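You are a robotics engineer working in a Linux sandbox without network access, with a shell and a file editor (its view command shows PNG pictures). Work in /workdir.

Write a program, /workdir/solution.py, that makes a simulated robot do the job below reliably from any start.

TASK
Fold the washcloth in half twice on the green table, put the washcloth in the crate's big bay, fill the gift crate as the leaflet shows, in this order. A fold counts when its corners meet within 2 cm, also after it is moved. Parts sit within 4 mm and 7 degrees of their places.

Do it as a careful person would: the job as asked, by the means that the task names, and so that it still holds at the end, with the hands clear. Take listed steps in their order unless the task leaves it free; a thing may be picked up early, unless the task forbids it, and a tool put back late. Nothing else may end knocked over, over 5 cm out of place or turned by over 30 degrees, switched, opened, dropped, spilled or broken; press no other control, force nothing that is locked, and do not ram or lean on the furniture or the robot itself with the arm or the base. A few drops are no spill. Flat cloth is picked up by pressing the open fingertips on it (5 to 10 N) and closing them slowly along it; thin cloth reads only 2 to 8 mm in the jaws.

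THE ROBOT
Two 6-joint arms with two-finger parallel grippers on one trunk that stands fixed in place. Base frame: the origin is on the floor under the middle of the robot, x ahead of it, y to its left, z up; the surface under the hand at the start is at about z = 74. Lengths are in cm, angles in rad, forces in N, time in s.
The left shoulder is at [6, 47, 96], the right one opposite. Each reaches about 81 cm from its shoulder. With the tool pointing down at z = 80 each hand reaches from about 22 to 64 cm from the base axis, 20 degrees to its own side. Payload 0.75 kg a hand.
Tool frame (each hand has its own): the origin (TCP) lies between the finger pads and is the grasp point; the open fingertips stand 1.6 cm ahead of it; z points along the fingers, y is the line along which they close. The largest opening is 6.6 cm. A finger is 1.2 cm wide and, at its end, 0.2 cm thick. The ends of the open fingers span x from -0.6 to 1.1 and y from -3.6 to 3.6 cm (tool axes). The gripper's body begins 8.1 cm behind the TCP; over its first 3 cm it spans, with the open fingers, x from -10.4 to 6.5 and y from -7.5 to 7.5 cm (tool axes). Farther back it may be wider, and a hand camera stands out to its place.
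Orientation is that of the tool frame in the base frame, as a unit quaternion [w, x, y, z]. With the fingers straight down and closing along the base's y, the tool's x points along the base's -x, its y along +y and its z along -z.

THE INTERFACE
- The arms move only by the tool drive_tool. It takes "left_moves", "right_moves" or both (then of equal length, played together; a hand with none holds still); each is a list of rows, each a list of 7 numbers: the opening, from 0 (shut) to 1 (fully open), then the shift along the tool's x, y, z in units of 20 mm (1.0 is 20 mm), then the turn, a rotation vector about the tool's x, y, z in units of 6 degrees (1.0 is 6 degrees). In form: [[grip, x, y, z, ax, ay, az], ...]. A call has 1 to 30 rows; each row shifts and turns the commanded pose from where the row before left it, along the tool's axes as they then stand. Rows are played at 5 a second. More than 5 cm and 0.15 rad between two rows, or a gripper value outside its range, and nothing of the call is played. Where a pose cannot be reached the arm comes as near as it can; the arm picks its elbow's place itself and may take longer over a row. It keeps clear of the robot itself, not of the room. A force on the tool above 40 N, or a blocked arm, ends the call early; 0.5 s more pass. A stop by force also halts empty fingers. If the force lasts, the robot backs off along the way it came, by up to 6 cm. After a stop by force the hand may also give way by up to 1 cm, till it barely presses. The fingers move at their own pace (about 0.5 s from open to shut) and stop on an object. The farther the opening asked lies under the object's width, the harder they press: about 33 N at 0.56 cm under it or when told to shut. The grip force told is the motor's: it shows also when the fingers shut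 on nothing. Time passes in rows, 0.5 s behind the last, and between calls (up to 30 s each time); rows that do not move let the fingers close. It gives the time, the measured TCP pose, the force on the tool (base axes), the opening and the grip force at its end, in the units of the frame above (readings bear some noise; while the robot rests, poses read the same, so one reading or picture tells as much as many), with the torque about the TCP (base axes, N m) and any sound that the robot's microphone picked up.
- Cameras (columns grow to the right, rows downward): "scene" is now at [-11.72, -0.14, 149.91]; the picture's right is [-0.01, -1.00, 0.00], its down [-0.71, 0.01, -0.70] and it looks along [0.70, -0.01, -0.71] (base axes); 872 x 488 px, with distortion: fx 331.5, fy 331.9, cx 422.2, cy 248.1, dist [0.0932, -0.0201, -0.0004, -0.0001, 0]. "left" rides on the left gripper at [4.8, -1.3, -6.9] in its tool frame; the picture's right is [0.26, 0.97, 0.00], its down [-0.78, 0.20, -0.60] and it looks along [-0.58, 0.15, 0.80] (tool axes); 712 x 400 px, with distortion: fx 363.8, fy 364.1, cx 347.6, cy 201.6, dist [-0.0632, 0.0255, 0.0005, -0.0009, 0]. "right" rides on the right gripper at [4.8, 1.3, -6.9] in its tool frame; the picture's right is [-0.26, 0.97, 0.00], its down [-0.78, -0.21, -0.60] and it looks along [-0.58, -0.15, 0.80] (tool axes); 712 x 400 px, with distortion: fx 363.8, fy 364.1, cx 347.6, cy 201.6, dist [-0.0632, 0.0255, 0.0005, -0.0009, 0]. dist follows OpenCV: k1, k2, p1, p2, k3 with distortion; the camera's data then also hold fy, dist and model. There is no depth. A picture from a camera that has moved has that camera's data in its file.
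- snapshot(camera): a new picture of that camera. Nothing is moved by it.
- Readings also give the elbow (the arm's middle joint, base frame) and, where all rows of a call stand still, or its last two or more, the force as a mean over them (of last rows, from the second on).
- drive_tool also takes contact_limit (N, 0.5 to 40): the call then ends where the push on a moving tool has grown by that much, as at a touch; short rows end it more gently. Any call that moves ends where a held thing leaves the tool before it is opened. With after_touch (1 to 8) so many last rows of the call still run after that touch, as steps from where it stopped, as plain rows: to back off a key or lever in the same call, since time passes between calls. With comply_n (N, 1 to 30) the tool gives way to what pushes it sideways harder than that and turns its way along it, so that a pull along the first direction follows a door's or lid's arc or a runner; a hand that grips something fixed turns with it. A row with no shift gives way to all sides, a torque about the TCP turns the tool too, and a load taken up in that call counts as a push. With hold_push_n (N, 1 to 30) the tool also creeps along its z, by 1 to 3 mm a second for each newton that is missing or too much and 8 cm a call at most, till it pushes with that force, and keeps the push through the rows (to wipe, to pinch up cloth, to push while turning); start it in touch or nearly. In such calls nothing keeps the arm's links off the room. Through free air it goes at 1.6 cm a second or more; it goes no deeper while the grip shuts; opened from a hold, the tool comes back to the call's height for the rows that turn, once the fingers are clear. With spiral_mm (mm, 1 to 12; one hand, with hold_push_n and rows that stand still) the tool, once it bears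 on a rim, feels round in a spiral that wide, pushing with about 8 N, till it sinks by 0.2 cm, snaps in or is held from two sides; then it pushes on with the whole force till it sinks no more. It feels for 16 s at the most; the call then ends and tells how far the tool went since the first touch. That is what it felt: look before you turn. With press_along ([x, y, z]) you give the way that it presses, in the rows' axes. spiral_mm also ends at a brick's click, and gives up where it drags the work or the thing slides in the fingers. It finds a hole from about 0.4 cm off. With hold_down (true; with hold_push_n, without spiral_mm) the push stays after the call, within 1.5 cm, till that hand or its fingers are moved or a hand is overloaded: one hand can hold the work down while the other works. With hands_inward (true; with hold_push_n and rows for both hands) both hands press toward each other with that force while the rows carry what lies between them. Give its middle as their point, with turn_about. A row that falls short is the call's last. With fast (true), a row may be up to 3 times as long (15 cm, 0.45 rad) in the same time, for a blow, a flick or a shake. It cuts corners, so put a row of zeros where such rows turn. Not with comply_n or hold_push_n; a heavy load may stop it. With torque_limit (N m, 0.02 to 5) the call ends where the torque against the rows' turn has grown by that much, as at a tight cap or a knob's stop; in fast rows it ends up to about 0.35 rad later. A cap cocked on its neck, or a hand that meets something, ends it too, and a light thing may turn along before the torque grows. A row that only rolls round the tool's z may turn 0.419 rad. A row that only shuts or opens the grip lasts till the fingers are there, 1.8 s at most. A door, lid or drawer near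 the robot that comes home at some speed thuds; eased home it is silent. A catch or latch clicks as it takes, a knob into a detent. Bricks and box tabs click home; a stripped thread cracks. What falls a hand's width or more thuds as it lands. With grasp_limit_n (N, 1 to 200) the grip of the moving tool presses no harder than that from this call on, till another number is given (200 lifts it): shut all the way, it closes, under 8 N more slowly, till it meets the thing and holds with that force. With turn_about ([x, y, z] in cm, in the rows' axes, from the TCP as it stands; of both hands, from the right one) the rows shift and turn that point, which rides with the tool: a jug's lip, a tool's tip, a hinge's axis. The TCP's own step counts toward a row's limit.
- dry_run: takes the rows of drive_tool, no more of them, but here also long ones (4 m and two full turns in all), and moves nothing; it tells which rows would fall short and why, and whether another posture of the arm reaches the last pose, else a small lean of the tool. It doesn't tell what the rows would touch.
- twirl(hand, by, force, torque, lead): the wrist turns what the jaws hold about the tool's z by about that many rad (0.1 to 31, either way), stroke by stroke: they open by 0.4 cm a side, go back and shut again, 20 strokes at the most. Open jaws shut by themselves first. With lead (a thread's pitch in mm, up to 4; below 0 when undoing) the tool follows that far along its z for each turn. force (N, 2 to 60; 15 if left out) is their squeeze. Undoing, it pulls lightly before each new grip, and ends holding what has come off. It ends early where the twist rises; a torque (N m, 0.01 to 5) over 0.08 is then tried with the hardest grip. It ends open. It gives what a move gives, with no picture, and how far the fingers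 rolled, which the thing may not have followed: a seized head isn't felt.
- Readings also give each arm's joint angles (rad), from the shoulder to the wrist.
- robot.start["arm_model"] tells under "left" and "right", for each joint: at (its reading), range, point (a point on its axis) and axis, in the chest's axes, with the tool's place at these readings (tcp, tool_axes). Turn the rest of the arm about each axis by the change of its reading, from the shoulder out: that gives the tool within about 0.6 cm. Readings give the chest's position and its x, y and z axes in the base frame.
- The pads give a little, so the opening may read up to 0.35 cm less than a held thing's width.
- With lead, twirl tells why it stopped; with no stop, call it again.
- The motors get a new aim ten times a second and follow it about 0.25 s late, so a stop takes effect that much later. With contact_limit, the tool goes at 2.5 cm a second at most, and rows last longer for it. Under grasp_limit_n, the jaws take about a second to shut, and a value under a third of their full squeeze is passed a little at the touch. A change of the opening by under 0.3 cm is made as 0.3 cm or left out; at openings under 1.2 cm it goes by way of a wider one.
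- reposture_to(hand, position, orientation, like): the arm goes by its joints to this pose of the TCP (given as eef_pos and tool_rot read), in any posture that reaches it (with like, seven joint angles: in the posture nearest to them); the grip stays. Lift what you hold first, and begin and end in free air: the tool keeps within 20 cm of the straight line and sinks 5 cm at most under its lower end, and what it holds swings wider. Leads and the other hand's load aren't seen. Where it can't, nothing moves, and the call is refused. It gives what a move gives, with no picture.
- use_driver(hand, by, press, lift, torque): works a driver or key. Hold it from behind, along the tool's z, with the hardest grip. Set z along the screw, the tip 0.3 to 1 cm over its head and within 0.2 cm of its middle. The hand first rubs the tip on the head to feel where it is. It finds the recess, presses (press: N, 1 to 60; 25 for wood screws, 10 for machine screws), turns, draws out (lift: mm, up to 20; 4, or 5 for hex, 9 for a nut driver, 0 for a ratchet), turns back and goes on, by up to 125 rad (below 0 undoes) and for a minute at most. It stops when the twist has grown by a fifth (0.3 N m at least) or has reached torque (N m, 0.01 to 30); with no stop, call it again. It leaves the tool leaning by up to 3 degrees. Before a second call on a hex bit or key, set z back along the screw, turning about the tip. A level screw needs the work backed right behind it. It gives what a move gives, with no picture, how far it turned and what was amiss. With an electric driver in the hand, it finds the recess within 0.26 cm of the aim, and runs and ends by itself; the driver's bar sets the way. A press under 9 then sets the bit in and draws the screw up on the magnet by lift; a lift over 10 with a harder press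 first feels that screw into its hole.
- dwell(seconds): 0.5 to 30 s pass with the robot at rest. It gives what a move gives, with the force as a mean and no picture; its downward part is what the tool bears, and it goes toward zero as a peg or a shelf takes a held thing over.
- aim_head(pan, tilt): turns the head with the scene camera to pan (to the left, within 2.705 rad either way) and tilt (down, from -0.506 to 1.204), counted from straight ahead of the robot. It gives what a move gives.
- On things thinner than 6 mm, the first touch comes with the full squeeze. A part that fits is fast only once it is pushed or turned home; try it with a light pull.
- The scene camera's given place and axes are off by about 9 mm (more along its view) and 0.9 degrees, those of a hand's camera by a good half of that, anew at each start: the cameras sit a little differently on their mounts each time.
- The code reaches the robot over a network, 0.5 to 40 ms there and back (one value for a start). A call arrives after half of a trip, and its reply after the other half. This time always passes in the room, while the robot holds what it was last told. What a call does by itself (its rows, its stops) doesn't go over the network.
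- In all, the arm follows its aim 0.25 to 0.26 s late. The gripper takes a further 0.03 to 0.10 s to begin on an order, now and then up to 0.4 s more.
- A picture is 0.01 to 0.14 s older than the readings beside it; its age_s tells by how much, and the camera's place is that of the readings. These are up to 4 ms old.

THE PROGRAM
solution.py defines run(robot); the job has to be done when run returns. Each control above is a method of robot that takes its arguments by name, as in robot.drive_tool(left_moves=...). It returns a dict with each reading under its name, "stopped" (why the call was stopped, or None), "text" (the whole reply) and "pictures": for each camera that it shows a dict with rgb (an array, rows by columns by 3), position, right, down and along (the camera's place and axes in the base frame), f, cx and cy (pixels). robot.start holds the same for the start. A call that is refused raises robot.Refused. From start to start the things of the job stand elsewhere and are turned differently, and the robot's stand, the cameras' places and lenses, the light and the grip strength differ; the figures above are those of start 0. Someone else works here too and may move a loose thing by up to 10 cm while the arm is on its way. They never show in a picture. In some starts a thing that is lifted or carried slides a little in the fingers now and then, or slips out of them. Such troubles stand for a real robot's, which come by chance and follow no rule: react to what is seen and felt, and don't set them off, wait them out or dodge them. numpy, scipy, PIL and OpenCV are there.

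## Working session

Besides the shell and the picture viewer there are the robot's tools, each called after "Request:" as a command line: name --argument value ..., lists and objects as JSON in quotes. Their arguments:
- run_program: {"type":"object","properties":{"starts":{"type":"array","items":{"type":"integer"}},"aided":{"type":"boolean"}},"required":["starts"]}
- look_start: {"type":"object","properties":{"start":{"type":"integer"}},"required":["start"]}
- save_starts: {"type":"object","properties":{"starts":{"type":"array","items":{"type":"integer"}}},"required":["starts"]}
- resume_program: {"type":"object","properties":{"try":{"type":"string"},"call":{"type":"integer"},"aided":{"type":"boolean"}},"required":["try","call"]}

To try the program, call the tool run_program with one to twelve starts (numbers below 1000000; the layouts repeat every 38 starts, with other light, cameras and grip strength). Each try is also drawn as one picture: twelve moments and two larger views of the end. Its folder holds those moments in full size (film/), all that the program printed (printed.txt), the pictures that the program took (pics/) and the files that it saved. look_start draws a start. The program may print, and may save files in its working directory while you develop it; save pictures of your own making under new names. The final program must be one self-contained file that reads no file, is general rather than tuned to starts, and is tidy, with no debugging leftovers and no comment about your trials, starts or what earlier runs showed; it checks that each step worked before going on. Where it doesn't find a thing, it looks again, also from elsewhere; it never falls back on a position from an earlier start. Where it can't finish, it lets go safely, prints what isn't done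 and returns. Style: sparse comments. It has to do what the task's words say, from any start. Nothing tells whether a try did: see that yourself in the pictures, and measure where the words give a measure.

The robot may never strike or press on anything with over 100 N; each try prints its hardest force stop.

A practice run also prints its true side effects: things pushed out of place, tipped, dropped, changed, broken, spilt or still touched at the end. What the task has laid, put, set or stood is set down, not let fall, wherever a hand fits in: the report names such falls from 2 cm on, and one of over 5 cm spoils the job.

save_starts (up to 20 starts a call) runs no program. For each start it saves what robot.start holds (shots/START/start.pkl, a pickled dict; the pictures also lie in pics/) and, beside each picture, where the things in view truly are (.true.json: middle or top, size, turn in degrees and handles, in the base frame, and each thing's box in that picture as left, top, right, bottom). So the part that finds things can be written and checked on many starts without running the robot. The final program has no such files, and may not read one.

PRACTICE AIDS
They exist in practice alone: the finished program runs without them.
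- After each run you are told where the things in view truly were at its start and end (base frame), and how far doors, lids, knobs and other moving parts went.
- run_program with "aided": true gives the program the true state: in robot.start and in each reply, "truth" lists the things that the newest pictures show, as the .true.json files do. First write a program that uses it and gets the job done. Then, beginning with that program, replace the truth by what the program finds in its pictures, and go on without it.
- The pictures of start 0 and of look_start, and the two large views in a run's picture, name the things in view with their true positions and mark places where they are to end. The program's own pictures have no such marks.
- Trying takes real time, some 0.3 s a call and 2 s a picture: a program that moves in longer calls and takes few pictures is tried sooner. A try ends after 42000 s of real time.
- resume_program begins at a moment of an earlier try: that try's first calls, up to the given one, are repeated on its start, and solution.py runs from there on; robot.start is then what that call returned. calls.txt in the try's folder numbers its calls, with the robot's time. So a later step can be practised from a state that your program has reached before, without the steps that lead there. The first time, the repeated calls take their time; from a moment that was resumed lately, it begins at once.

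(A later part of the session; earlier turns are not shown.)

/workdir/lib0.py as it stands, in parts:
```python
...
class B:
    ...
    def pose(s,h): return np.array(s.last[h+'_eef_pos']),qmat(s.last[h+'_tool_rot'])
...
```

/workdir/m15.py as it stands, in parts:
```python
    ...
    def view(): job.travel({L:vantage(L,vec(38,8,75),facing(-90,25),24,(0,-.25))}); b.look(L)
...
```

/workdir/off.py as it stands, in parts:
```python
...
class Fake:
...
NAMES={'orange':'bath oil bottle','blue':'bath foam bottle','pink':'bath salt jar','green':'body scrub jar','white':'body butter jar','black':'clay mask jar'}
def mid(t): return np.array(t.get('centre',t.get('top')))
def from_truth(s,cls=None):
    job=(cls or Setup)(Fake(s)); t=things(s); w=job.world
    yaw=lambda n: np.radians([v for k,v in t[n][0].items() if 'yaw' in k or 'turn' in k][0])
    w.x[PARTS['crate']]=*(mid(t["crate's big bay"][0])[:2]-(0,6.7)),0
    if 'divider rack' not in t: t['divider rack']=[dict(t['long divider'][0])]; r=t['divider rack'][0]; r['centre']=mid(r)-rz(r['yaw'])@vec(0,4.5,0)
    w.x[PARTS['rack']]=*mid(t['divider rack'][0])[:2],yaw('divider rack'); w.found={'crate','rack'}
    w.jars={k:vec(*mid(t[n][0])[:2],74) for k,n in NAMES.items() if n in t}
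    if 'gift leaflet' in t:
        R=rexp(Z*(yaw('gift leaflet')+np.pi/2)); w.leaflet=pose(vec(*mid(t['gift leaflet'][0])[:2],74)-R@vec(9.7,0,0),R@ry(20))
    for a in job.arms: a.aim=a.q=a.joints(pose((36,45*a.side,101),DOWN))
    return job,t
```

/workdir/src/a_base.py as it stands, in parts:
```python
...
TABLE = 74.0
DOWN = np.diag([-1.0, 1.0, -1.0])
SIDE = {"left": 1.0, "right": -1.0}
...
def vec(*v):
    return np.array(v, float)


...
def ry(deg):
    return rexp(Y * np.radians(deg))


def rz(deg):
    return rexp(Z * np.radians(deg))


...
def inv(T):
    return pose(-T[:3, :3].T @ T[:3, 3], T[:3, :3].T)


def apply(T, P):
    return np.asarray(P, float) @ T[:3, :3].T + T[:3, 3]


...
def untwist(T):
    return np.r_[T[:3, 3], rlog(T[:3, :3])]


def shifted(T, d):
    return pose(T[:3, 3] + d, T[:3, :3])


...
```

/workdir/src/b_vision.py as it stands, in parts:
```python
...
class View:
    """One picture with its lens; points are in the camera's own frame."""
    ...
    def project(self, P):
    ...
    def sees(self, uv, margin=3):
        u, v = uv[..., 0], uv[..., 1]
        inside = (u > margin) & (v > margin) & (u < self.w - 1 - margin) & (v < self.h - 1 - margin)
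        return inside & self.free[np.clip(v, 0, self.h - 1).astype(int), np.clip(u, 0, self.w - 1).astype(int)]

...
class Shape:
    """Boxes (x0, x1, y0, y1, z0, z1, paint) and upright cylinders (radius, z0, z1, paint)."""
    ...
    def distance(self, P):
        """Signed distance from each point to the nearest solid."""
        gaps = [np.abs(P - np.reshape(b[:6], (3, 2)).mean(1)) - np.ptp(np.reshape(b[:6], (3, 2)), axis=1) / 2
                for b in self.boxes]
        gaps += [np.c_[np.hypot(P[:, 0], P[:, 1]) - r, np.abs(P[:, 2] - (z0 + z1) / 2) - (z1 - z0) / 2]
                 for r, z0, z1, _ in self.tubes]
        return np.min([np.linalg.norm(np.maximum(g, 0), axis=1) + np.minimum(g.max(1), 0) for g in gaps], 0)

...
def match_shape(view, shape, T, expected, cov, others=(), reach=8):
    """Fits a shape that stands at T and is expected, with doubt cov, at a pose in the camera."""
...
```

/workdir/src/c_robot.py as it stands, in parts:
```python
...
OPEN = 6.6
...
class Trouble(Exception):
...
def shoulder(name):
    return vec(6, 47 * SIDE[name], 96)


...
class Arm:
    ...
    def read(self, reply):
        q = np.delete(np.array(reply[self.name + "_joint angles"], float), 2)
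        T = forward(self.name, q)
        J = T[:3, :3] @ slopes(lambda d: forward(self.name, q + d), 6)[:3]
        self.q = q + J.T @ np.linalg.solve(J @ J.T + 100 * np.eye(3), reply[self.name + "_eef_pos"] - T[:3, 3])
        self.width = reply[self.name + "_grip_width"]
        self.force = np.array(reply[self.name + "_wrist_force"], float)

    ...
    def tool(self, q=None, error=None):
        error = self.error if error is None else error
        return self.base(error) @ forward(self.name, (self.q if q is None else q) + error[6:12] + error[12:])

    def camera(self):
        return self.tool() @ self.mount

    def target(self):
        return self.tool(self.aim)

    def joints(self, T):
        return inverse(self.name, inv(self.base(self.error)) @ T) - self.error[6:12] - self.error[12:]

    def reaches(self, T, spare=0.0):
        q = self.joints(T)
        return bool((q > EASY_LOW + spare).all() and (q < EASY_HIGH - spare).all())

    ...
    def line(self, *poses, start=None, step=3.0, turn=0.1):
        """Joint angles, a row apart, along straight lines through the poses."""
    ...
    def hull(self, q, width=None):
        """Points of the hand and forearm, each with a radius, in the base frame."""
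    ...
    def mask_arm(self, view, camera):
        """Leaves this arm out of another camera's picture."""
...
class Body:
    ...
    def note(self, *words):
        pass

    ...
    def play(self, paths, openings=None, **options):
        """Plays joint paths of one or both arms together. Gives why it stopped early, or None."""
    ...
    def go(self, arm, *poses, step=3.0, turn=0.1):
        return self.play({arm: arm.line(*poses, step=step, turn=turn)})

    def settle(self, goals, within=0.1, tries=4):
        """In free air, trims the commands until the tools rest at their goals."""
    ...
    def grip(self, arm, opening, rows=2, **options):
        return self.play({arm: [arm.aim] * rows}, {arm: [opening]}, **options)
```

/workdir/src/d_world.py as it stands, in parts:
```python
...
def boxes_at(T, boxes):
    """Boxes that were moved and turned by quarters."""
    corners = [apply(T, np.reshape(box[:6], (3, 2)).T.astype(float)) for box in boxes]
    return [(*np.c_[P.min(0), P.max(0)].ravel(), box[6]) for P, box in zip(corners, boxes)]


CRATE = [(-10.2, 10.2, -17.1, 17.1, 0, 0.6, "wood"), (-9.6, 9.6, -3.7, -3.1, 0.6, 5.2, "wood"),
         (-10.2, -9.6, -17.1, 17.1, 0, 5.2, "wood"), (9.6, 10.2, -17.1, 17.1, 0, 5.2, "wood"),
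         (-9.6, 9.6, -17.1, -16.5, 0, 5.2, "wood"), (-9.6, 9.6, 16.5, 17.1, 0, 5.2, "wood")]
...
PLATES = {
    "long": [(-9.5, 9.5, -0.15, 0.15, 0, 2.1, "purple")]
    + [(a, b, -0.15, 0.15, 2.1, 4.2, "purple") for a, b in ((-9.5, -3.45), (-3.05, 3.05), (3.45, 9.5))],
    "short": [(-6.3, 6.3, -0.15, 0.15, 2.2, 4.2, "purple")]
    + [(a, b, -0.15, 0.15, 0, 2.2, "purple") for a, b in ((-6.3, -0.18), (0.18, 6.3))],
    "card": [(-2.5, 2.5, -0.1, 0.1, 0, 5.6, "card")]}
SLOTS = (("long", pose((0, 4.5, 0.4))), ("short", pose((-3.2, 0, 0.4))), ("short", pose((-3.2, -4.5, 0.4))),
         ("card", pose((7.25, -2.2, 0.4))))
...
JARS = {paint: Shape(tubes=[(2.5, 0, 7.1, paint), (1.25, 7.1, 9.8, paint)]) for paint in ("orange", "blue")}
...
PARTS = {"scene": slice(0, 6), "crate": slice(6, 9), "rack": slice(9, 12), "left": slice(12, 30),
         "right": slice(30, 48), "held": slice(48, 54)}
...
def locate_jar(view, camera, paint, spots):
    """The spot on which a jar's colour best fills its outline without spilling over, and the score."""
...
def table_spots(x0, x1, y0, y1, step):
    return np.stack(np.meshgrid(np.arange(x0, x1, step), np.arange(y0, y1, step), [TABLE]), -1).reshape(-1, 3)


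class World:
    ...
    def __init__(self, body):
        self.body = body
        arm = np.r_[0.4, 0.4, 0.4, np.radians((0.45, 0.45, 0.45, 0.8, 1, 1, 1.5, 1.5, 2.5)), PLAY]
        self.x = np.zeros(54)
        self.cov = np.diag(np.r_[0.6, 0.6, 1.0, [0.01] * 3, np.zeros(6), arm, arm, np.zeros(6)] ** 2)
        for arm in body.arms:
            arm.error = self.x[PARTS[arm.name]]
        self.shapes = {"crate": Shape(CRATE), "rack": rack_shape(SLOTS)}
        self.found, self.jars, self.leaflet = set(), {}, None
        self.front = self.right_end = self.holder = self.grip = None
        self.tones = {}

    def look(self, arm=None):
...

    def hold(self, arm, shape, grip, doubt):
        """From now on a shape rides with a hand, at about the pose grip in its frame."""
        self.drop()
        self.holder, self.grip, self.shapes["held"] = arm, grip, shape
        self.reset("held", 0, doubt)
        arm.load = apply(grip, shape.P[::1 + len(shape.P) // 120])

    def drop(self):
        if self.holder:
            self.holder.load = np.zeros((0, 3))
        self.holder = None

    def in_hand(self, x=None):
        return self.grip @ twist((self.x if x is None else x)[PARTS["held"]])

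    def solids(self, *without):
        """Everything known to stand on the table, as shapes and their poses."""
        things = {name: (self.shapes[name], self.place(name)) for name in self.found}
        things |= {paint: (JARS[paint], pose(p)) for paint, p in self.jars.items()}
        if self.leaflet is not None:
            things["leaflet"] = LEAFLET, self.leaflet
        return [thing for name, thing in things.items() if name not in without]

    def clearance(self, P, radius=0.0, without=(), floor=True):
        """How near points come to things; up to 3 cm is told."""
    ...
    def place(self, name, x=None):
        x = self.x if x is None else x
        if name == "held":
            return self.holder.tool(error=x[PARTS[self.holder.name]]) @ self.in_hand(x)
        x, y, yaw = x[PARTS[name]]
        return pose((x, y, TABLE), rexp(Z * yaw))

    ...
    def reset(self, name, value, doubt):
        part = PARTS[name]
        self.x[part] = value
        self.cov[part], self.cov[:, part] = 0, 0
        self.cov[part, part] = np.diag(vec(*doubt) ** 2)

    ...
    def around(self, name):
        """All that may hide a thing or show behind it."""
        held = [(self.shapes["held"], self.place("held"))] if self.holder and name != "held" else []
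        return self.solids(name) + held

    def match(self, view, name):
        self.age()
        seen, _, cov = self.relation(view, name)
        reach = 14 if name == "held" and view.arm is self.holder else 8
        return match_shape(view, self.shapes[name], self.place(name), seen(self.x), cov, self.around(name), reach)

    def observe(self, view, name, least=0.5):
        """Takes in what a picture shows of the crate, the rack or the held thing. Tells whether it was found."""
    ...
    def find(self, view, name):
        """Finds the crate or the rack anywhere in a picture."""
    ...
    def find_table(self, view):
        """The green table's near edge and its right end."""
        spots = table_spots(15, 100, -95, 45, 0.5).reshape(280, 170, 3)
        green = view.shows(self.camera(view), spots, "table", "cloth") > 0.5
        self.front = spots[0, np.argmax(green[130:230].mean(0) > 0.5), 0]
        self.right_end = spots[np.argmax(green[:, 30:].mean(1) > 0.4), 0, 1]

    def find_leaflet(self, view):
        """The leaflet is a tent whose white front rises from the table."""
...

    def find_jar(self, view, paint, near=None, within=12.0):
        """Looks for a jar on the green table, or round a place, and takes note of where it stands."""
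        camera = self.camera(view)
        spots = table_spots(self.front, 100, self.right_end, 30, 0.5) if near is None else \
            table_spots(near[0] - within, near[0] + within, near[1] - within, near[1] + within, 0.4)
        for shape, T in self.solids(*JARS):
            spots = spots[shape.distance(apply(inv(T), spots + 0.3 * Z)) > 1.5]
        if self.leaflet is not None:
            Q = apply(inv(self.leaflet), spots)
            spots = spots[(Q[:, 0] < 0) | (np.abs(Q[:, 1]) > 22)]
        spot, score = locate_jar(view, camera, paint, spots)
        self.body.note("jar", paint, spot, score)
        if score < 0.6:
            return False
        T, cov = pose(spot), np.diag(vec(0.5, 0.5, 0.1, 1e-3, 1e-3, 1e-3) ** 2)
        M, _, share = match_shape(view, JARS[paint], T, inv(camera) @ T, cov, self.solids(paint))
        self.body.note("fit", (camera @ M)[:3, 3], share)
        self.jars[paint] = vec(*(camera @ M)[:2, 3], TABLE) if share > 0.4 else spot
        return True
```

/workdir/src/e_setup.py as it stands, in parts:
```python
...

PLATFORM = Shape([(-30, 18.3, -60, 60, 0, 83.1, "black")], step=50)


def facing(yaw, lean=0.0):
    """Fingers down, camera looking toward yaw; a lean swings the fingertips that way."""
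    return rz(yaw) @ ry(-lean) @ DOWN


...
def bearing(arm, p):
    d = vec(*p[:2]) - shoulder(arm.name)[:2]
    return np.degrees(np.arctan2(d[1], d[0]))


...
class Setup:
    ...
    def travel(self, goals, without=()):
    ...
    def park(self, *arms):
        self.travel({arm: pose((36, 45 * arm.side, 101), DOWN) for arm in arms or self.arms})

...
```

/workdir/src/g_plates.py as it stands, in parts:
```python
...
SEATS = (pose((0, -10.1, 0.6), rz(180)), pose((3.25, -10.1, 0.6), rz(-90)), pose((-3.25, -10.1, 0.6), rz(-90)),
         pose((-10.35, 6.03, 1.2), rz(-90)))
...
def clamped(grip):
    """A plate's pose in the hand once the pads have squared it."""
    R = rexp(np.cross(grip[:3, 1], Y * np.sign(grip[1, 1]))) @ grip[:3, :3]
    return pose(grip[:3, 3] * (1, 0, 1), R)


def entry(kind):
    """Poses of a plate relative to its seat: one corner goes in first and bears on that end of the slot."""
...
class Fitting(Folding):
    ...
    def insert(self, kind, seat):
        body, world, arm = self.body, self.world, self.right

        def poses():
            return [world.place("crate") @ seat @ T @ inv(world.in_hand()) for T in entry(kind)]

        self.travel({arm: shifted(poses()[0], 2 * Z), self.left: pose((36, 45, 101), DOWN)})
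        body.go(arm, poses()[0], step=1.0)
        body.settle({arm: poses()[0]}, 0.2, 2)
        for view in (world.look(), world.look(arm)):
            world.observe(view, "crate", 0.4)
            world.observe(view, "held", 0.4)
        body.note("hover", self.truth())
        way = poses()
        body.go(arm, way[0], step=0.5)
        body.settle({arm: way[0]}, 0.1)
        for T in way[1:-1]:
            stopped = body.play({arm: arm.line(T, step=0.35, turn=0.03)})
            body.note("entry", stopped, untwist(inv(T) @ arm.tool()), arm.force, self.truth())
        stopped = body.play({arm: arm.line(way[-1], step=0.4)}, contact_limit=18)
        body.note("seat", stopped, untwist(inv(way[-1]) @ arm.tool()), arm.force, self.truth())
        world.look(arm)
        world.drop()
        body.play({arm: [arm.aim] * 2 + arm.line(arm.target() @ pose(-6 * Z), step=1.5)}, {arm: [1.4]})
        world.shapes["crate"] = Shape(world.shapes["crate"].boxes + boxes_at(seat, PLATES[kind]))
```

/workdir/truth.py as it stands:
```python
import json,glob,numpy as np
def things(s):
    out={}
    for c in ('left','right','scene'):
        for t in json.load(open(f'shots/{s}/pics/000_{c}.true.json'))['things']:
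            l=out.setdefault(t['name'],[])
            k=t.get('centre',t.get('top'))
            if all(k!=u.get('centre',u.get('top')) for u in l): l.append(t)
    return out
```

```bash
cd /workdir; python3 - <<'E'
import re
p='src/d_world.py'; s=open(p).read()
s=s.replace('''    def hold(self, arm, shape, grip, doubt):
        """From now on a shape rides with a hand, at about the pose grip in its frame."""
        self.drop()
        self.holder, self.grip, self.shapes["held"] = arm, grip, shape
        self.reset("held", 0, doubt)
        arm.load = apply(grip, shape.P[::1 + len(shape.P) // 120])
''','''    def hold(self, arm, shape, grip, doubt):
        """From now on a shape rides with a hand, at about the pose grip in its frame; with no hand it stands there."""
        self.drop()
        self.holder, self.grip, self.shapes["held"] = arm, grip, shape
        self.reset("held", 0, doubt)
        if arm:
            arm.load = apply(grip, shape.P[::1 + len(shape.P) // 120])
''')
s=s.replace('''        if name == "held":
            return self.holder.tool(error=x[PARTS[self.holder.name]]) @ self.in_hand(x)
''','''        if name == "held":
            return (self.holder.tool(error=x[PARTS[self.holder.name]]) if self.holder else pose()) @ self.in_hand(x)
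''')
s=s.replace('''reach = 14 if name == "held" and view.arm is self.holder else 8''','''reach = 14 if name == "held" and view.arm else 8''')
open(p,'w').write(s)
E
cat > src/h_jars.py <<'E'
from src.g_plates import *


# The jars and bottles

CELLS = {paint: vec(x, y, 0.6) for paint, (x, y) in zip(JARS, product((6.5, 0, -6.5), (-6.84, -13.36)))}
LEANS = range(0, 61, 6)


def jar_grasp(paint, lean):
    top = JARS[paint].tubes[0][2]
    return pose(Z * (top - 1.0 - 0.3 * (top > 7)), facing(0, lean)) @ pose((-0.2, 0, -0.5))


class Packing(Fitting):
    def roomiest(self, ways, width, without):
        """Of ways for the right hand, each with a cost, the one that leaves most room; and that room."""
        arm, best = self.right, (-9.0, -9.0, None)
        for cost, way in sorted(ways, key=lambda entry: entry[0]):
            if 1.5 - cost > best[0] and all(arm.reaches(T, 0.03) for T in way):
                room = min(1.5, *(self.room(arm, arm.joints(T), width, without, False) for T in way))
                if room - cost > best[0]:
                    best = room - cost, room, way[0]
        return best[1:]

    def at_spot(self, paint, spot, lean, without=()):
        """How the hand best takes or leaves a jar that stands on a spot."""
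        ahead = bearing(self.right, spot)
        grasps = [(turn, pose(spot, rz(ahead + turn)) @ jar_grasp(paint, lean)) for turn in range(-90, 91, 15)]
        return self.roomiest([(0.004 * abs(turn), (T, T @ pose(-7 * Z), shifted(T, 5 * Z))) for turn, T in grasps],
                             OPEN, (paint, *without))

    def at_cell(self, paint, lean):
        """How the hand best leaves a jar in its cell: with the fingers toward the corners."""
        crate = self.world.place("crate")
        grasps = [(turn, crate @ pose(CELLS[paint], rz(turn)) @ jar_grasp(paint, lean)) for turn in (45, -45, 135, -135)]
        return self.roomiest([(0.002 * abs(turn), (T, shifted(T, 2 * Z), shifted(T, 6 * Z))) for turn, T in grasps],
                             6.0, (paint,))
E
cat > t27.py <<'E'
from off import *
import time
for s in range(38):
    job,t=from_truth(s,Packing); w=job.world; w.front=23.5; w.right_end=-62
    w.shapes['crate']=Shape(CRATE+[b for i in range(3) for b in boxes_at(SEATS[i],PLATES[SLOTS[i][0]])])
    out=[]; t0=time.time()
    for paint in JARS:
        pk=[job.at_spot(paint,w.jars[paint],l)[0] for l in LEANS]
        pl=[job.at_cell(paint,l)[0] for l in LEANS]
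        ok=[l for l,a in zip(LEANS,pk) if a>0.7]; both=[l for l,a,b in zip(LEANS,pk,pl) if a>0.7 and b>0.05]
        out.append(f"{paint[:2]}:"+(f"D{both[0]}" if both else f"S{ok[0]}" if ok else f"BLOCK({max(pk):.1f})"))
        if s in(0,2,16): print('   ',paint,np.array(pl))
        w.jars[paint]=apply(w.place('crate'),CELLS[paint])
    print(s,' '.join(out),round(time.time()-t0,1))
E
python3 t27.py
```

```text
    orange [0.38 0.33 0.33 0.37 0.45 0.44 0.47 0.46 0.43 0.43 0.36]
    blue [0.38 0.33 0.33 0.37 0.45 0.44 0.47 0.46 0.43 0.43 0.36]
    pink [0.57 0.57 0.6  0.67 0.72 0.71 0.7  0.71 0.74 0.75 0.55]
    green [ 0.57  0.57  0.58  0.64  0.72  0.71  0.7   0.71  0.74  0.75 -1.2 ]
    white [0.24 0.22 0.16 0.16 0.2  0.26 0.29 0.21 0.12 0.05 0.01]
    black [ 0.24  0.22  0.16  0.16  0.2   0.26  0.29  0.21 -0.52 -1.74 -1.84]
0 or:D30 bl:D0 pi:D0 gr:BLOCK(-9.0) wh:D0 bl:D0 1.9
1 or:D12 bl:D0 pi:D42 gr:D12 wh:D12 bl:D12 1.7
    orange [0.38 0.33 0.33 0.37 0.45 0.44 0.47 0.46 0.43 0.43 0.36]
    blue [0.38 0.33 0.33 0.37 0.45 0.44 0.47 0.46 0.43 0.43 0.36]
    pink [ 0.57  0.57  0.6   0.67  0.72  0.71  0.7   0.71  0.74  0.75 -1.2 ]
    green [0.57 0.57 0.58 0.64 0.72 0.71 0.7  0.71 0.74 0.75 0.69]
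    white [ 0.24  0.22  0.16  0.16  0.2   0.26  0.29  0.21 -1.31 -1.74 -1.84]
    black [ 0.24  0.22  0.16  0.16  0.2   0.26  0.29  0.21  0.12  0.05 -2.27]
2 or:D0 bl:D0 pi:BLOCK(-9.0) gr:D0 wh:D0 bl:D18 1.9
3 or:D6 bl:D6 pi:D24 gr:D18 wh:D0 bl:D0 1.9
4 or:D18 bl:D0 pi:D30 gr:D0 wh:D12 bl:D0 2.0
5 or:D18 bl:D18 pi:D0 gr:D0 wh:D24 bl:D0 2.3
6 or:D0 bl:D30 pi:D24 gr:D0 wh:D0 bl:D0 2.2
7 or:D0 bl:D24 pi:D0 gr:D12 wh:D0 bl:D18 1.8
8 or:D0 bl:D18 pi:D18 gr:D0 wh:D12 bl:D12 2.1
9 or:D24 bl:D12 pi:D6 gr:D0 wh:D0 bl:D12 2.1
10 or:D0 bl:D30 pi:D6 gr:D0 wh:D30 bl:D0 2.0
11 or:D30 bl:D0 pi:D24 gr:D0 wh:D18 bl:D0 2.0
12 or:D0 bl:D24 pi:D30 gr:D0 wh:D6 bl:D18 1.8
13 or:D0 bl:D42 pi:D6 gr:D0 wh:D12 bl:D30 1.8
14 or:D0 bl:D0 pi:D30 gr:D12 wh:D0 bl:D24 2.0
15 or:D24 bl:D6 pi:D0 gr:D0 wh:D24 bl:D30 1.8
    orange [0.38 0.33 0.33 0.37 0.45 0.44 0.47 0.46 0.43 0.43 0.36]
    blue [0.38 0.33 0.33 0.37 0.45 0.44 0.47 0.46 0.43 0.43 0.36]
    pink [0.57 0.57 0.6  0.67 0.72 0.71 0.7  0.71 0.74 0.75 0.55]
    green [0.57 0.57 0.58 0.64 0.72 0.71 0.7  0.71 0.74 0.75 0.69]
    white [ 0.24  0.22  0.16  0.16  0.2   0.26  0.29  0.21  0.12  0.05 -1.84]
    black [ 0.24  0.22  0.16  0.16  0.2   0.26  0.29  0.21  0.12  0.05 -1.84]
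16 or:BLOCK(0.4) bl:D30 pi:D24 gr:D6 wh:D6 bl:D0 2.1
17 or:D24 bl:D0 pi:D18 gr:D0 wh:D0 bl:D30 1.9
18 or:D0 bl:D12 pi:D0 gr:BLOCK(-9.0) wh:D0 bl:D6 1.9
19 or:D24 bl:D12 pi:D12 gr:D0 wh:D36 bl:D0 1.9
20 or:D30 bl:D0 pi:D12 gr:D0 wh:D0 bl:D0 2.2
21 or:D24 bl:D18 pi:D0 gr:D0 wh:D24 bl:D12 1.7
22 or:D0 bl:D0 pi:D0 gr:D24 wh:D6 bl:D30 1.7
23 or:D36 bl:D6 pi:D42 gr:D0 wh:D0 bl:D0 2.0
24 or:D0 bl:D18 pi:D18 gr:D24 wh:D0 bl:D0 1.9
25 or:D42 bl:D12 pi:D0 gr:D0 wh:D0 bl:D0 2.3
26 or:D12 bl:D12 pi:D36 gr:D0 wh:D0 bl:D6 1.8
27 or:D6 bl:D42 pi:D0 gr:BLOCK(-9.0) wh:D6 bl:D12 1.7
28 or:D18 bl:D0 pi:D30 gr:D0 wh:D6 bl:D0 2.3
29 or:D24 bl:D30 pi:D24 gr:D6 wh:D6 bl:D0 1.8
30 or:D0 bl:D0 pi:D0 gr:BLOCK(-9.0) wh:D12 bl:D42 2.4
31 or:D30 bl:D0 pi:D0 gr:D42 wh:D18 bl:D0 1.8
32 or:D12 bl:D18 pi:D6 gr:D36 wh:D0 bl:D0 2.0
33 or:D42 bl:D0 pi:D36 gr:D12 wh:D6 bl:D36 1.8
34 or:D30 bl:D0 pi:D24 gr:D18 wh:D6 bl:D0 1.6
35 or:D6 bl:D0 pi:D0 gr:D0 wh:D0 bl:D18 2.1
36 or:D36 bl:D30 pi:D36 gr:D0 wh:D18 bl:D6 1.5
37 or:D0 bl:D42 pi:D18 gr:D0 wh:D0 bl:D18 1.5
```

```bash
cd /workdir; cat > t28.py <<'E'
from off import *
import time,sys
class F2(Fake):
    def snapshot(s,camera): return s.start
rows=[]
for s in range(38):
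    job=Setup(F2(s)); w=job.world; t=things(s); log=[]
    job.body.note=lambda *a: log.append(a)
    v=w.look(); okc=w.find(v,'crate'); okr=w.find(v,'rack'); w.find_table(v); w.find_leaflet(v)
    c=w.place('crate')[:2,3]-(mid(t["crate's big bay"][0])[:2]-(0,6.7))
    out=[]
    for p in JARS:
        log.clear(); ok=w.find_jar(v,p); tr=mid(t[NAMES[p]][0])
        uv=v.project(apply(inv(w.camera(v)),vec(*tr[:2],81))); vis=v.sees(uv[None])[0]
        e=np.linalg.norm(w.jars[p][:2]-tr[:2]-c) if ok else -1
        out.append(f"{p[:3]}{'' if vis else '*'} {log[0][3]:.2f}/{log[1][2] if ok else 0:.2f} e{e:.1f}"+('!' if e>2 or e<0 else ' '))
    print(s,okc,okr,w.leaflet is not None,'|'.join(out))
E
python3 t28.py
```

```text
0 True True True ora 1.01/0.79 e0.2 |blu 1.18/0.90 e0.2 |pin 1.20/0.93 e0.1 |gre 1.20/1.00 e0.3 |whi 1.20/0.98 e0.2 |bla 1.20/0.84 e0.1 
1 True True True ora 1.08/0.78 e0.5 |blu 1.19/0.77 e0.2 |pin 1.20/1.00 e0.4 |gre 1.20/0.93 e0.3 |whi 1.20/1.00 e0.3 |bla 1.13/0.88 e0.5 
2 True True True ora 1.07/0.87 e0.4 |blu 1.03/0.79 e0.5 |pin 0.00/0.00 e-1.0!|gre 1.14/0.95 e0.2 |whi 0.85/0.45 e19.8!|bla 0.88/0.93 e0.6 
3 True True True ora 1.03/0.80 e0.5 |blu 1.15/0.92 e0.4 |pin 1.20/1.00 e0.5 |gre 1.20/0.88 e0.3 |whi 1.20/1.00 e0.2 |bla 1.07/0.73 e0.2 
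4 True True False ora* 0.13/0.00 e-1.0!|blu 1.01/0.82 e0.5 |pin* 0.09/0.00 e-1.0!|gre 1.08/1.00 e0.3 |whi 0.87/1.00 e0.4 |bla* 0.30/0.00 e-1.0!
5 True True True ora* 0.14/0.00 e-1.0!|blu* 0.07/0.00 e-1.0!|pin 1.16/0.95 e0.2 |gre 1.20/1.00 e0.0 |whi 0.86/1.00 e0.2 |bla 1.20/0.96 e0.1 
6 True True True ora* 0.94/0.86 e0.4 |blu* 0.20/0.00 e-1.0!|pin 1.06/0.77 e0.6 |gre 0.94/0.78 e0.4 |whi 1.20/1.00 e0.4 |bla 1.14/0.70 e0.3 
7 True True True ora 1.04/0.82 e0.3 |blu 1.07/0.81 e0.3 |pin 1.14/0.97 e0.2 |gre 1.11/0.78 e0.2 |whi 1.20/1.00 e0.2 |bla 1.08/0.96 e0.3 
8 True True True ora 0.94/0.74 e0.2 |blu 1.15/0.78 e0.1 |pin 1.18/0.95 e0.2 |gre 1.09/0.65 e0.1 |whi 1.20/0.84 e0.2 |bla 1.14/0.75 e0.3 
9 True True True ora 0.67/0.21 e3.4!|blu 1.11/0.79 e0.2 |pin* 0.82/0.85 e0.2 |gre 1.09/0.95 e0.2 |whi 1.12/0.96 e0.1 |bla 1.01/0.84 e0.1 
10 True True True ora 1.10/0.83 e0.3 |blu 1.09/0.84 e0.4 |pin 1.17/0.95 e0.2 |gre 1.05/0.92 e0.4 |whi 1.20/1.00 e0.4 |bla 1.15/0.93 e0.2 
11 True True True ora 1.15/0.84 e0.2 |blu 1.07/0.84 e0.1 |pin 1.20/0.77 e0.1 |gre 1.17/0.95 e0.0 |whi 0.91/1.00 e0.1 |bla 1.14/0.88 e0.1 
12 True True True ora 1.10/0.84 e0.2 |blu 1.09/0.80 e0.2 |pin 1.19/0.97 e0.1 |gre 1.18/0.80 e0.2 |whi 1.20/0.98 e0.1 |bla 1.14/0.84 e0.1 
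13 True True True ora 1.06/0.73 e0.3 |blu 1.16/0.89 e0.3 |pin 1.19/1.00 e0.3 |gre 1.20/0.91 e0.2 |whi 1.20/1.00 e0.2 |bla 1.11/0.93 e0.3 
14 True True False ora 0.73/0.81 e0.2 |blu 1.14/0.86 e0.2 |pin 1.09/0.95 e0.2 |gre* 0.10/0.00 e-1.0!|whi* 1.09/0.94 e0.1 |bla* 0.32/0.00 e-1.0!
15 True True True ora 1.13/0.82 e0.2 |blu 1.07/0.69 e0.3 |pin 1.20/0.98 e0.1 |gre 1.12/0.83 e0.1 |whi 0.87/0.89 e0.1 |bla 1.11/0.88 e0.1 
16 True True True ora* -0.01/0.00 e-1.0!|blu 0.95/0.74 e0.3 |pin 1.19/0.92 e0.4 |gre* 0.68/0.87 e0.4 |whi 1.16/1.00 e0.3 |bla 1.10/0.86 e0.2 
17 True True True ora 1.10/0.82 e0.1 |blu 1.16/0.91 e0.1 |pin 1.20/1.00 e0.1 |gre 1.09/0.88 e0.1 |whi 1.20/0.95 e0.1 |bla 1.00/0.86 e0.3 
18 True True True ora* 0.50/0.00 e-1.0!|blu 1.01/0.82 e0.1 |pin 1.20/0.93 e0.0 |gre* 0.14/0.00 e-1.0!|whi 0.96/0.93 e0.0 |bla 1.03/0.84 e0.1 
19 True True True ora 1.16/0.82 e0.3 |blu 1.10/0.79 e0.2 |pin 1.20/0.90 e0.2 |gre 1.14/0.92 e0.2 |whi 1.20/0.95 e0.2 |bla 0.84/0.96 e0.2 
20 True True True ora 0.99/0.76 e0.6 |blu 1.14/0.88 e0.3 |pin 1.20/0.88 e0.3 |gre 1.15/0.93 e0.5 |whi 1.20/0.91 e0.3 |bla 1.07/0.91 e0.4 
21 True True True ora 1.11/0.79 e0.3 |blu 1.11/0.85 e0.3 |pin 1.20/0.90 e0.2 |gre 1.09/0.82 e0.2 |whi 1.20/1.00 e0.3 |bla 1.09/0.89 e0.4 
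22 True True True ora 1.07/0.91 e0.1 |blu 1.01/0.76 e0.0 |pin 0.82/0.50 e2.4!|gre* 0.02/0.00 e-1.0!|whi 1.11/1.00 e0.2 |bla* 0.42/0.00 e-1.0!
23 True True False ora* 0.00/0.00 e-1.0!|blu 0.83/0.90 e0.1 |pin* 0.09/0.00 e-1.0!|gre 1.20/0.90 e0.1 |whi 1.20/0.84 e0.1 |bla 1.20/0.94 e0.1 
24 True True True ora 1.12/0.81 e0.4 |blu 1.15/0.82 e0.5 |pin 1.20/0.98 e0.5 |gre 1.20/1.00 e0.6 |whi 1.20/0.95 e0.4 |bla 1.15/0.88 e0.5 
25 True True True ora 0.66/0.74 e0.4 |blu 1.11/0.74 e0.1 |pin 0.78/0.49 e1.8 |gre* 0.35/0.00 e-1.0!|whi 1.20/0.89 e0.2 |bla* 0.64/0.44 e3.3!
26 True True True ora 1.08/0.83 e0.3 |blu 1.11/0.80 e0.2 |pin 0.90/0.82 e0.4 |gre 1.16/0.95 e0.2 |whi 1.05/0.98 e0.2 |bla 0.59/0.00 e-1.0!
27 True True False ora 1.05/0.79 e0.2 |blu 1.07/0.86 e0.2 |pin* 0.74/0.26 e3.1!|gre* 0.00/0.00 e-1.0!|whi 0.54/0.00 e-1.0!|bla 0.64/0.88 e0.2 
28 True True True ora 1.10/0.80 e0.2 |blu 1.06/0.79 e0.2 |pin 1.08/0.90 e0.2 |gre 1.20/0.90 e0.2 |whi 1.20/1.00 e0.1 |bla 1.11/0.96 e0.1 
29 True True True ora 1.01/0.90 e0.2 |blu 1.09/0.76 e0.1 |pin 1.20/0.90 e0.2 |gre 1.19/0.90 e0.2 |whi 1.15/0.98 e0.2 |bla 1.14/0.86 e0.1 
30 True True False ora 1.07/0.85 e0.1 |blu 1.10/0.80 e0.2 |pin 1.19/0.95 e0.1 |gre 1.18/0.88 e0.1 |whi 1.20/1.00 e0.1 |bla 1.12/0.93 e0.2 
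31 True True True ora 1.14/0.80 e0.6 |blu 1.08/0.80 e0.4 |pin 1.20/0.95 e0.4 |gre* -0.37/0.00 e-1.0!|whi 1.20/0.96 e0.5 |bla 1.20/0.94 e0.1 
32 True True True ora* 0.42/0.00 e-1.0!|blu 1.01/0.76 e0.1 |pin 1.19/0.95 e0.1 |gre* 0.00/0.00 e-1.0!|whi 1.20/0.93 e0.2 |bla 1.10/0.95 e0.2 
33 True True True ora 1.07/0.84 e0.8 |blu 1.03/0.81 e0.5 |pin 1.12/0.95 e0.7 |gre 1.11/0.88 e0.4 |whi 1.20/0.93 e0.4 |bla 0.94/0.86 e0.6 
34 True True True ora* 0.08/0.00 e-1.0!|blu 1.15/0.80 e0.2 |pin 1.09/0.86 e0.3 |gre* 0.73/0.97 e0.2 |whi 1.20/0.98 e0.1 |bla 0.95/0.92 e0.2 
35 True True True ora 0.99/0.70 e0.2 |blu 1.10/0.80 e0.2 |pin 1.16/0.96 e0.1 |gre* 0.73/0.60 e1.9 |whi 1.19/0.95 e0.0 |bla 0.95/0.79 e0.1 
36 True True True ora 1.12/0.89 e0.3 |blu 1.02/0.85 e0.2 |pin 1.11/0.83 e0.3 |gre 1.18/0.88 e0.1 |whi 1.20/1.00 e0.2 |bla 1.12/0.80 e0.1 
37 True True True ora 1.11/0.84 e0.5 |blu 1.03/0.80 e0.6 |pin* 0.02/0.00 e-1.0!|gre 1.04/0.75 e0.4 |whi* 0.48/0.00 e-1.0!|bla 0.33/0.00 e-1.0!
```

```bash
cd /workdir; cat > t29.py <<'E'
from off import *
for park in ((36,45,101),(32,50,99),(30,55,99),(32,52,95),(30,50,96)):
    hid=[]
    for s in range(38):
        job,t=from_truth(s); w=job.world
        v=View(Fake(s).start['pictures']['scene'])
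        if s==0: base=v.told
        cam=pose(v.told[:3,3],rz(-5.7)@ry(48.7)@np.array([[0,0,1],[-1,0,0],[0,-1,0]]))
        for a in job.arms:
            a.q=a.joints(pose((park[0],park[1]*a.side,park[2]),DOWN)); a.mask_arm(v,cam)
        for p,x in w.jars.items():
            P=np.array([(a,b,z) for a,b in ((2.6,0),(0,2.6),(0,-2.6),(-2.6,0)) for z in (1,7.5)])+x
            f=v.sees(v.project(apply(inv(cam),P))).mean()
            if f<1: hid.append((s,p[:3],float(f)))
    print(park,job.right.reaches(pose((park[0],-park[1],park[2]),DOWN)),job.right.q,len(hid),hid[:14])
E
python3 t29.py
```

```text
(36, 45, 101) True [ 0.07 -0.18  1.94  0.    1.38  0.07] 5 [(2, 'ora', 0.875), (2, 'bla', 0.875), (3, 'blu', 0.75), (17, 'gre', 0.875), (18, 'pin', 0.875)]
(32, 50, 99) True [-0.11 -0.29  2.11  0.    1.32 -0.11] 0 []
(30, 55, 99) True [-0.32 -0.32  2.14  0.    1.32 -0.32] 0 []
(32, 52, 95) True [-0.19 -0.23  2.2   0.    1.17 -0.19] 0 []
(30, 50, 96) True [-0.12 -0.33  2.25  0.    1.22 -0.12] 0 []
```

```bash
cd /workdir; python3 - <<'E'
p='src/d_world.py'; s=open(p).read()
s=s.replace('''self.found, self.jars, self.leaflet = set(), {}, None''','''self.found, self.jars, self.packed, self.leaflet = set(), {}, {}, None''')
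s=s.replace('''            self.holder.load = np.zeros((0, 3))
        self.holder = None
''','''            self.holder.load = np.zeros((0, 3))
        self.holder = self.grip = None
''')
s=s.replace('''        if self.leaflet is not None:
            things["leaflet"]''','''        things |= {paint: (JARS[paint], self.place("crate") @ pose(p)) for paint, p in self.packed.items()}
        if self.leaflet is not None:
            things["leaflet"]''')
s=s.replace('''if self.holder and name != "held" else []''','''if self.grip is not None and name != "held" else []''')
a=s.index('    def find_jar(')
s=s[:a]+'''    def find_jar(self, view, paint):
        """Looks for a jar where it stood and then all over the green table, and takes note of where it stands."""
        camera, known = self.camera(view), self.jars.get(paint)
        areas = [table_spots(self.front, 100, self.right_end, 30, 0.5)]
        if known is not None:
            areas.insert(0, table_spots(known[0] - 2, known[0] + 2, known[1] - 2, known[1] + 2, 0.4))
        for spots in areas:
            for shape, T in self.solids(*JARS):
                spots = spots[shape.distance(apply(inv(T), spots + 0.3 * Z)) > 1.5]
            if self.leaflet is not None:
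                Q = apply(inv(self.leaflet), spots)
                spots = spots[(Q[:, 0] < 0) | (np.abs(Q[:, 1]) > 22)]
            spot, score = locate_jar(view, camera, paint, spots)
            self.body.note("jar", paint, spot, score)
            if score > 0.45:
                T, cov = pose(spot), np.diag(vec(0.5, 0.5, 0.1, 1e-3, 1e-3, 1e-3) ** 2)
                M, _, share = match_shape(view, JARS[paint], T, inv(camera) @ T, cov, self.solids(paint))
                self.body.note("fit", (camera @ M)[:3, 3], share)
                if share > 0.6:
                    self.jars[paint] = vec(*(camera @ M)[:2, 3], TABLE)
                    return True
        return False
'''
open(p,'w').write(s)
p='src/e_setup.py'; s=open(p).read()
s=s.replace('''        self.travel({arm: pose((36, 45 * arm.side, 101), DOWN) for arm in arms or self.arms})''','''        self.travel({arm: PARK[arm.name] for arm in arms or self.arms})''')
s=s.replace('''

def facing(''','''PARK = {name: pose((32, 50 * side, 99), DOWN) for name, side in SIDE.items()}


def facing(''',1).replace('step=50)\n\nPARK','step=50)\nPARK')
open(p,'w').write(s)
p='src/g_plates.py'; s=open(p).read()
s=s.replace('self.left: pose((36, 45, 101), DOWN)','self.left: PARK["left"]')
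open(p,'w').write(s)
E
sed -n 1,14p src/e_setup.py
cat > src/h_jars.py <<'E'
from src.g_plates import *


# The jars and bottles

CELLS = {paint: vec(x, y, 0.6) for paint, (x, y) in zip(JARS, product((6.5, 0, -6.5), (-6.84, -13.36)))}
STANDING = (0.6, 0.6, 0.03, 1e-3, 1e-3, 1e-3)
GRASPED = (0.25, 0.05, 0.3, 0.01, 0.04, 1e-3)


def jar_grasps(paint):
    """Poses of the hand in a jar's frame, from upright to leaning; the last hold by the fingertips, to reach far."""
    top = JARS[paint].tubes[0][2]
    return [pose(Z * (top - drop), facing(0, lean)) @ pose((-0.2, 0, -depth)) for leans, drop, depth in
            ((range(0, 43, 6), 1.3 if top > 7 else 1.0, 0.5), (range(45, 64, 3), 1.0, 0.8)) for lean in leans]


def jar_way(T):
    return T, T @ pose(-7 * Z), shifted(T, 5 * Z)


class Packing(Fitting):
    def roomiest(self, frames, grasp, way, width, without):
        """Of a jar's frames, each with a cost, the one that leaves the hand most room on its way; and that room."""
        arm, best = self.right, (-9.0, -9.0, None)
        spare = 0.03 if grasp[2, 2] < -0.72 else -0.05
        for cost, frame in sorted(frames, key=lambda entry: entry[0]):
            poses = way(frame @ grasp)
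            if 1.5 - cost > best[0] and all(arm.reaches(T, spare) for T in poses):
                room = min(1.5, *(self.room(arm, arm.joints(T), width, without, False) for T in poses))
                if room - cost > best[0]:
                    best = room - cost, room, frame
        return best[1:]

    def at_spot(self, paint, spot, grasp, without=()):
        frames = [(0.004 * abs(turn), pose(spot, rz(bearing(self.right, spot) + turn))) for turn in range(-90, 91, 15)]
        return self.roomiest(frames, grasp, jar_way, OPEN, (paint, *without))

    def at_cell(self, paint, grasp):
        """The fingers have room toward a cell's corners."""
        frames = [(0.002 * abs(turn), self.world.place("crate") @ pose(CELLS[paint], rz(turn)))
                  for turn in (45, -45, 135, -135)]
        return self.roomiest(frames, grasp, lambda T: [shifted(T, z * Z) for z in (0, 2, 6)], 6.0, (paint,))

    def takes(self, paint, spot, without=()):
        for grasp in jar_grasps(paint):
            room, frame = self.at_spot(paint, spot, grasp, without)
            if room > 0.6:
                yield grasp, frame

    def into_cell(self, paint, spot):
        for grasp, frame in self.takes(paint, spot):
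            room, goal = self.at_cell(paint, grasp)
            if room > 0.05 and grasp[2, 2] < -0.72:
                return paint, grasp, frame, goal
        return None

    def aside(self, paint, keep_clear=np.zeros((0, 3))):
        """A move to the nearest free spot from which the jar can go into its cell."""
        world, here = self.world, self.world.jars[paint]
        grasp, frame = next(self.takes(paint, here), (None, None))
        if grasp is None:
            return None
        spots = table_spots(world.front + 6, 68, world.right_end + 6, 5, 3)
        for spot in spots[np.argsort(np.linalg.norm(spots - here, axis=1))]:
            if np.linalg.norm((spot - shoulder("right"))[:2]) < 64 and JARS[paint].distance(keep_clear - spot).min(
                    initial=9) > 3 and world.clearance(spot + Z * [[2], [6]], 3.5, (paint,), False) > 1.5:
                room, goal = self.at_spot(paint, spot, grasp)
                if room > 1 and self.into_cell(paint, spot):
                    return paint, grasp, frame, goal
        return None

    def clearing(self, paint, others, keep_clear=np.zeros((0, 3))):
        """A move of one of the jars that keep the hand from this one."""
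        arm, jars = self.right, self.world.jars
        others = [other for other in others if other != paint]
        grasp, frame = next(self.takes(paint, jars[paint], others), (None, None))
        if grasp is None or not others:
            return None
        hand = np.vstack([arm.hull(arm.joints(T), OPEN)[0] for T in jar_way(frame @ grasp)])
        other = min(others, key=lambda other: JARS[other].distance(hand - jars[other]).min())
        keep_clear = np.vstack([keep_clear, hand])
        return self.aside(other, keep_clear) or self.clearing(other, others, keep_clear)

    def next_move(self, paint):
        move = self.into_cell(paint, self.world.jars[paint]) or self.aside(paint) or self.clearing(paint, self.world.jars)
        if move is None:
            raise Trouble(f"the {paint} jar is out of reach")
        return move

    def holds_jar(self, paint):
        return abs(self.right.width - 2 * JARS[paint].tubes[0][0] + 0.15) < 0.45

    def take_jar(self, paint, grasp, frame):
        body, world, arm = self.body, self.world, self.right
        arm.opening = OPEN
        self.travel({arm: frame @ grasp @ pose(-7 * Z)})
        del world.jars[paint]
        world.hold(None, JARS[paint], frame, STANDING)
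        if not world.observe(world.look(arm), "held"):
            world.jars[paint] = frame[:3, 3]
            return False
        T = world.place("held") @ grasp
        body.go(arm, T @ pose(-3.5 * Z), step=1.5)
        body.settle({arm: T @ pose(-3.5 * Z)}, 0.2, 2)
        stopped = body.go(arm, T, step=0.8)
        body.note("at jar", stopped, untwist(inv(T) @ arm.tool()), arm.force)
        if not stopped and np.linalg.norm((T - arm.tool())[:3, 3]) < 0.9:
            body.settle({arm: T}, 0.25, 1)
            body.grip(arm, 0, 3)
        body.note("jar grip", untwist(inv(T) @ arm.tool()), arm.width)
        if not self.holds_jar(paint):
            world.jars[paint] = frame[:3, 3]
            body.play({arm: [arm.aim] * 3 + arm.line(T @ pose(-7 * Z), step=1.5)}, {arm: [OPEN]})
            return False
        world.hold(arm, JARS[paint], clamped(inv(arm.tool()) @ world.place("held")), GRASPED)
        body.play({arm: arm.line(shifted(T, 1.5 * Z), shifted(T, 5 * Z), step=1.2)})
        return self.holds_jar(paint)

    def set_jar(self, paint, goal):
        """Stands the held jar in a frame, which goes with the crate if it lies in it."""
        body, world, arm = self.body, self.world, self.right
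        in_crate = goal[2, 3] > TABLE + 0.3
        seat = inv(world.place("crate")) @ goal

        def at(height):
            return shifted((world.place("crate") @ seat if in_crate else goal) @ inv(world.in_hand()), height * Z)

        self.travel({arm: at(6.5 if in_crate else 4)})
        if not self.holds_jar(paint):
            return False
        view = world.look(arm)
        world.observe(view, "held", 0.4)
        if in_crate:
            world.observe(view, "crate", 0.4)
            body.go(arm, at(5.3), step=0.6)
            body.settle({arm: at(5.3)}, 0.15, 2)
        body.note("hover", self.truth())
        stopped = body.play({arm: arm.line(at(0.5), step=0.5)}, contact_limit=18)
        body.note("low", stopped, untwist(inv(at(0.5)) @ arm.tool()), arm.force)
        body.settle({arm: at(0.5)}, 0.12, 3)
        stopped = body.play({arm: arm.line(at(-0.15), step=0.25)}, contact_limit=18)
        body.note("down", stopped, untwist(inv(at(0)) @ arm.tool()), arm.force, self.truth())
        world.hold(None, JARS[paint], at(0) @ world.in_hand(), STANDING)
        body.play({arm: [arm.aim] * 3 + arm.line(shifted(at0 := arm.target(), 3 * Z), at0 @ pose(-5 * Z) + 0, step=1.2)[:3]},
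                  {arm: [6.0 if in_crate else OPEN]})
        return True
E
cat > t27.py <<'E'
from off import *
import time
for s in (0,2,16,18,27,30):
    job,t=from_truth(s,Packing); w=job.world; w.front=23.5 if s!=16 else 28.5; w.right_end=-62
    w.shapes['crate']=Shape(CRATE+[b for i in range(3) for b in boxes_at(SEATS[i],PLATES[SLOTS[i][0]])])
    out=[]; t0=time.time()
    for paint in JARS:
        for _ in range(6):
            try: p,g,f,goal=job.next_move(paint)
            except Trouble as e: out.append(str(e)); break
            lean=np.degrees(np.arccos(-g[2,2]))
            if goal[2,3]>74.3:
                out.append(f'{p[:3]}:{lean:.0f}'); del w.jars[p]; w.packed[p]=CELLS[p]; break
            out.append(f'{p[:3]}:{lean:.0f}->{goal[:2,3]} q{job.right.joints(f@g)} {job.right.joints(goal@g)}'); w.jars[p]=goal[:3,3]
    print(s,' '.join(out),round(time.time()-t0,1))
E
python3 t27.py
```

```text
from src.d_world import *


# Getting ready

PLATFORM = Shape([(-30, 18.3, -60, 60, 0, 83.1, "black")], step=50)
PARK = {name: pose((32, 50 * side, 99), DOWN) for name, side in SIDE.items()}


def facing(yaw, lean=0.0):
    """Fingers down, camera looking toward yaw; a lean swings the fingertips that way."""
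    return rz(yaw) @ ry(-lean) @ DOWN


0 ora:30 blu:0 pin:0 gre:48->[ 65.5 -38. ] q[ 0.12  1.18  0.65 -0.    0.48  0.  ] [ 0.24  0.7   1.63 -1.56  0.26  1.8 ] gre:6 whi:0 bla:0 0.4
2 ora:0 blu:0 pin:45->[ 62.5 -50. ] q[ 0.03  1.09  0.79  0.    0.47 -0.  ] [-0.22  0.66  1.68  1.29  0.49 -1.79] pin:0 gre:0 whi:0 bla:18 0.4
16 ora:45->[ 61.5 -56. ] q[ 0.1   1.19  0.6  -0.64  0.79  0.98] [-0.33  0.66  1.7   1.32  0.48 -1.82] ora:0 blu:30 pin:24 gre:6 whi:6 bla:0 0.4
18 ora:0 blu:12 pin:0 gre:57->[ 65.5 -41. ] q[ 0.16  1.19  0.72 -0.83  0.39  0.98] [-0.    0.71  1.74  2.27  0.4  -2.51] gre:6 whi:0 bla:6 0.3
27 ora:6 blu:42 pin:0 gre:45->[ 65.5 -38. ] q[ 0.11  1.16  0.66 -0.    0.54 -0.  ] [ 0.23  0.7   1.6  -1.22  0.26  1.46] gre:6 whi:6 bla:12 0.4
30 ora:0 blu:0 pin:0 gre:45->[ 65.5 -26. ] q[ 0.5   1.19  0.59 -0.39  0.64  0.55] [ 0.42  0.77  1.44 -0.96  0.29  1.19] gre:18 whi:12 bla:42 0.4
```

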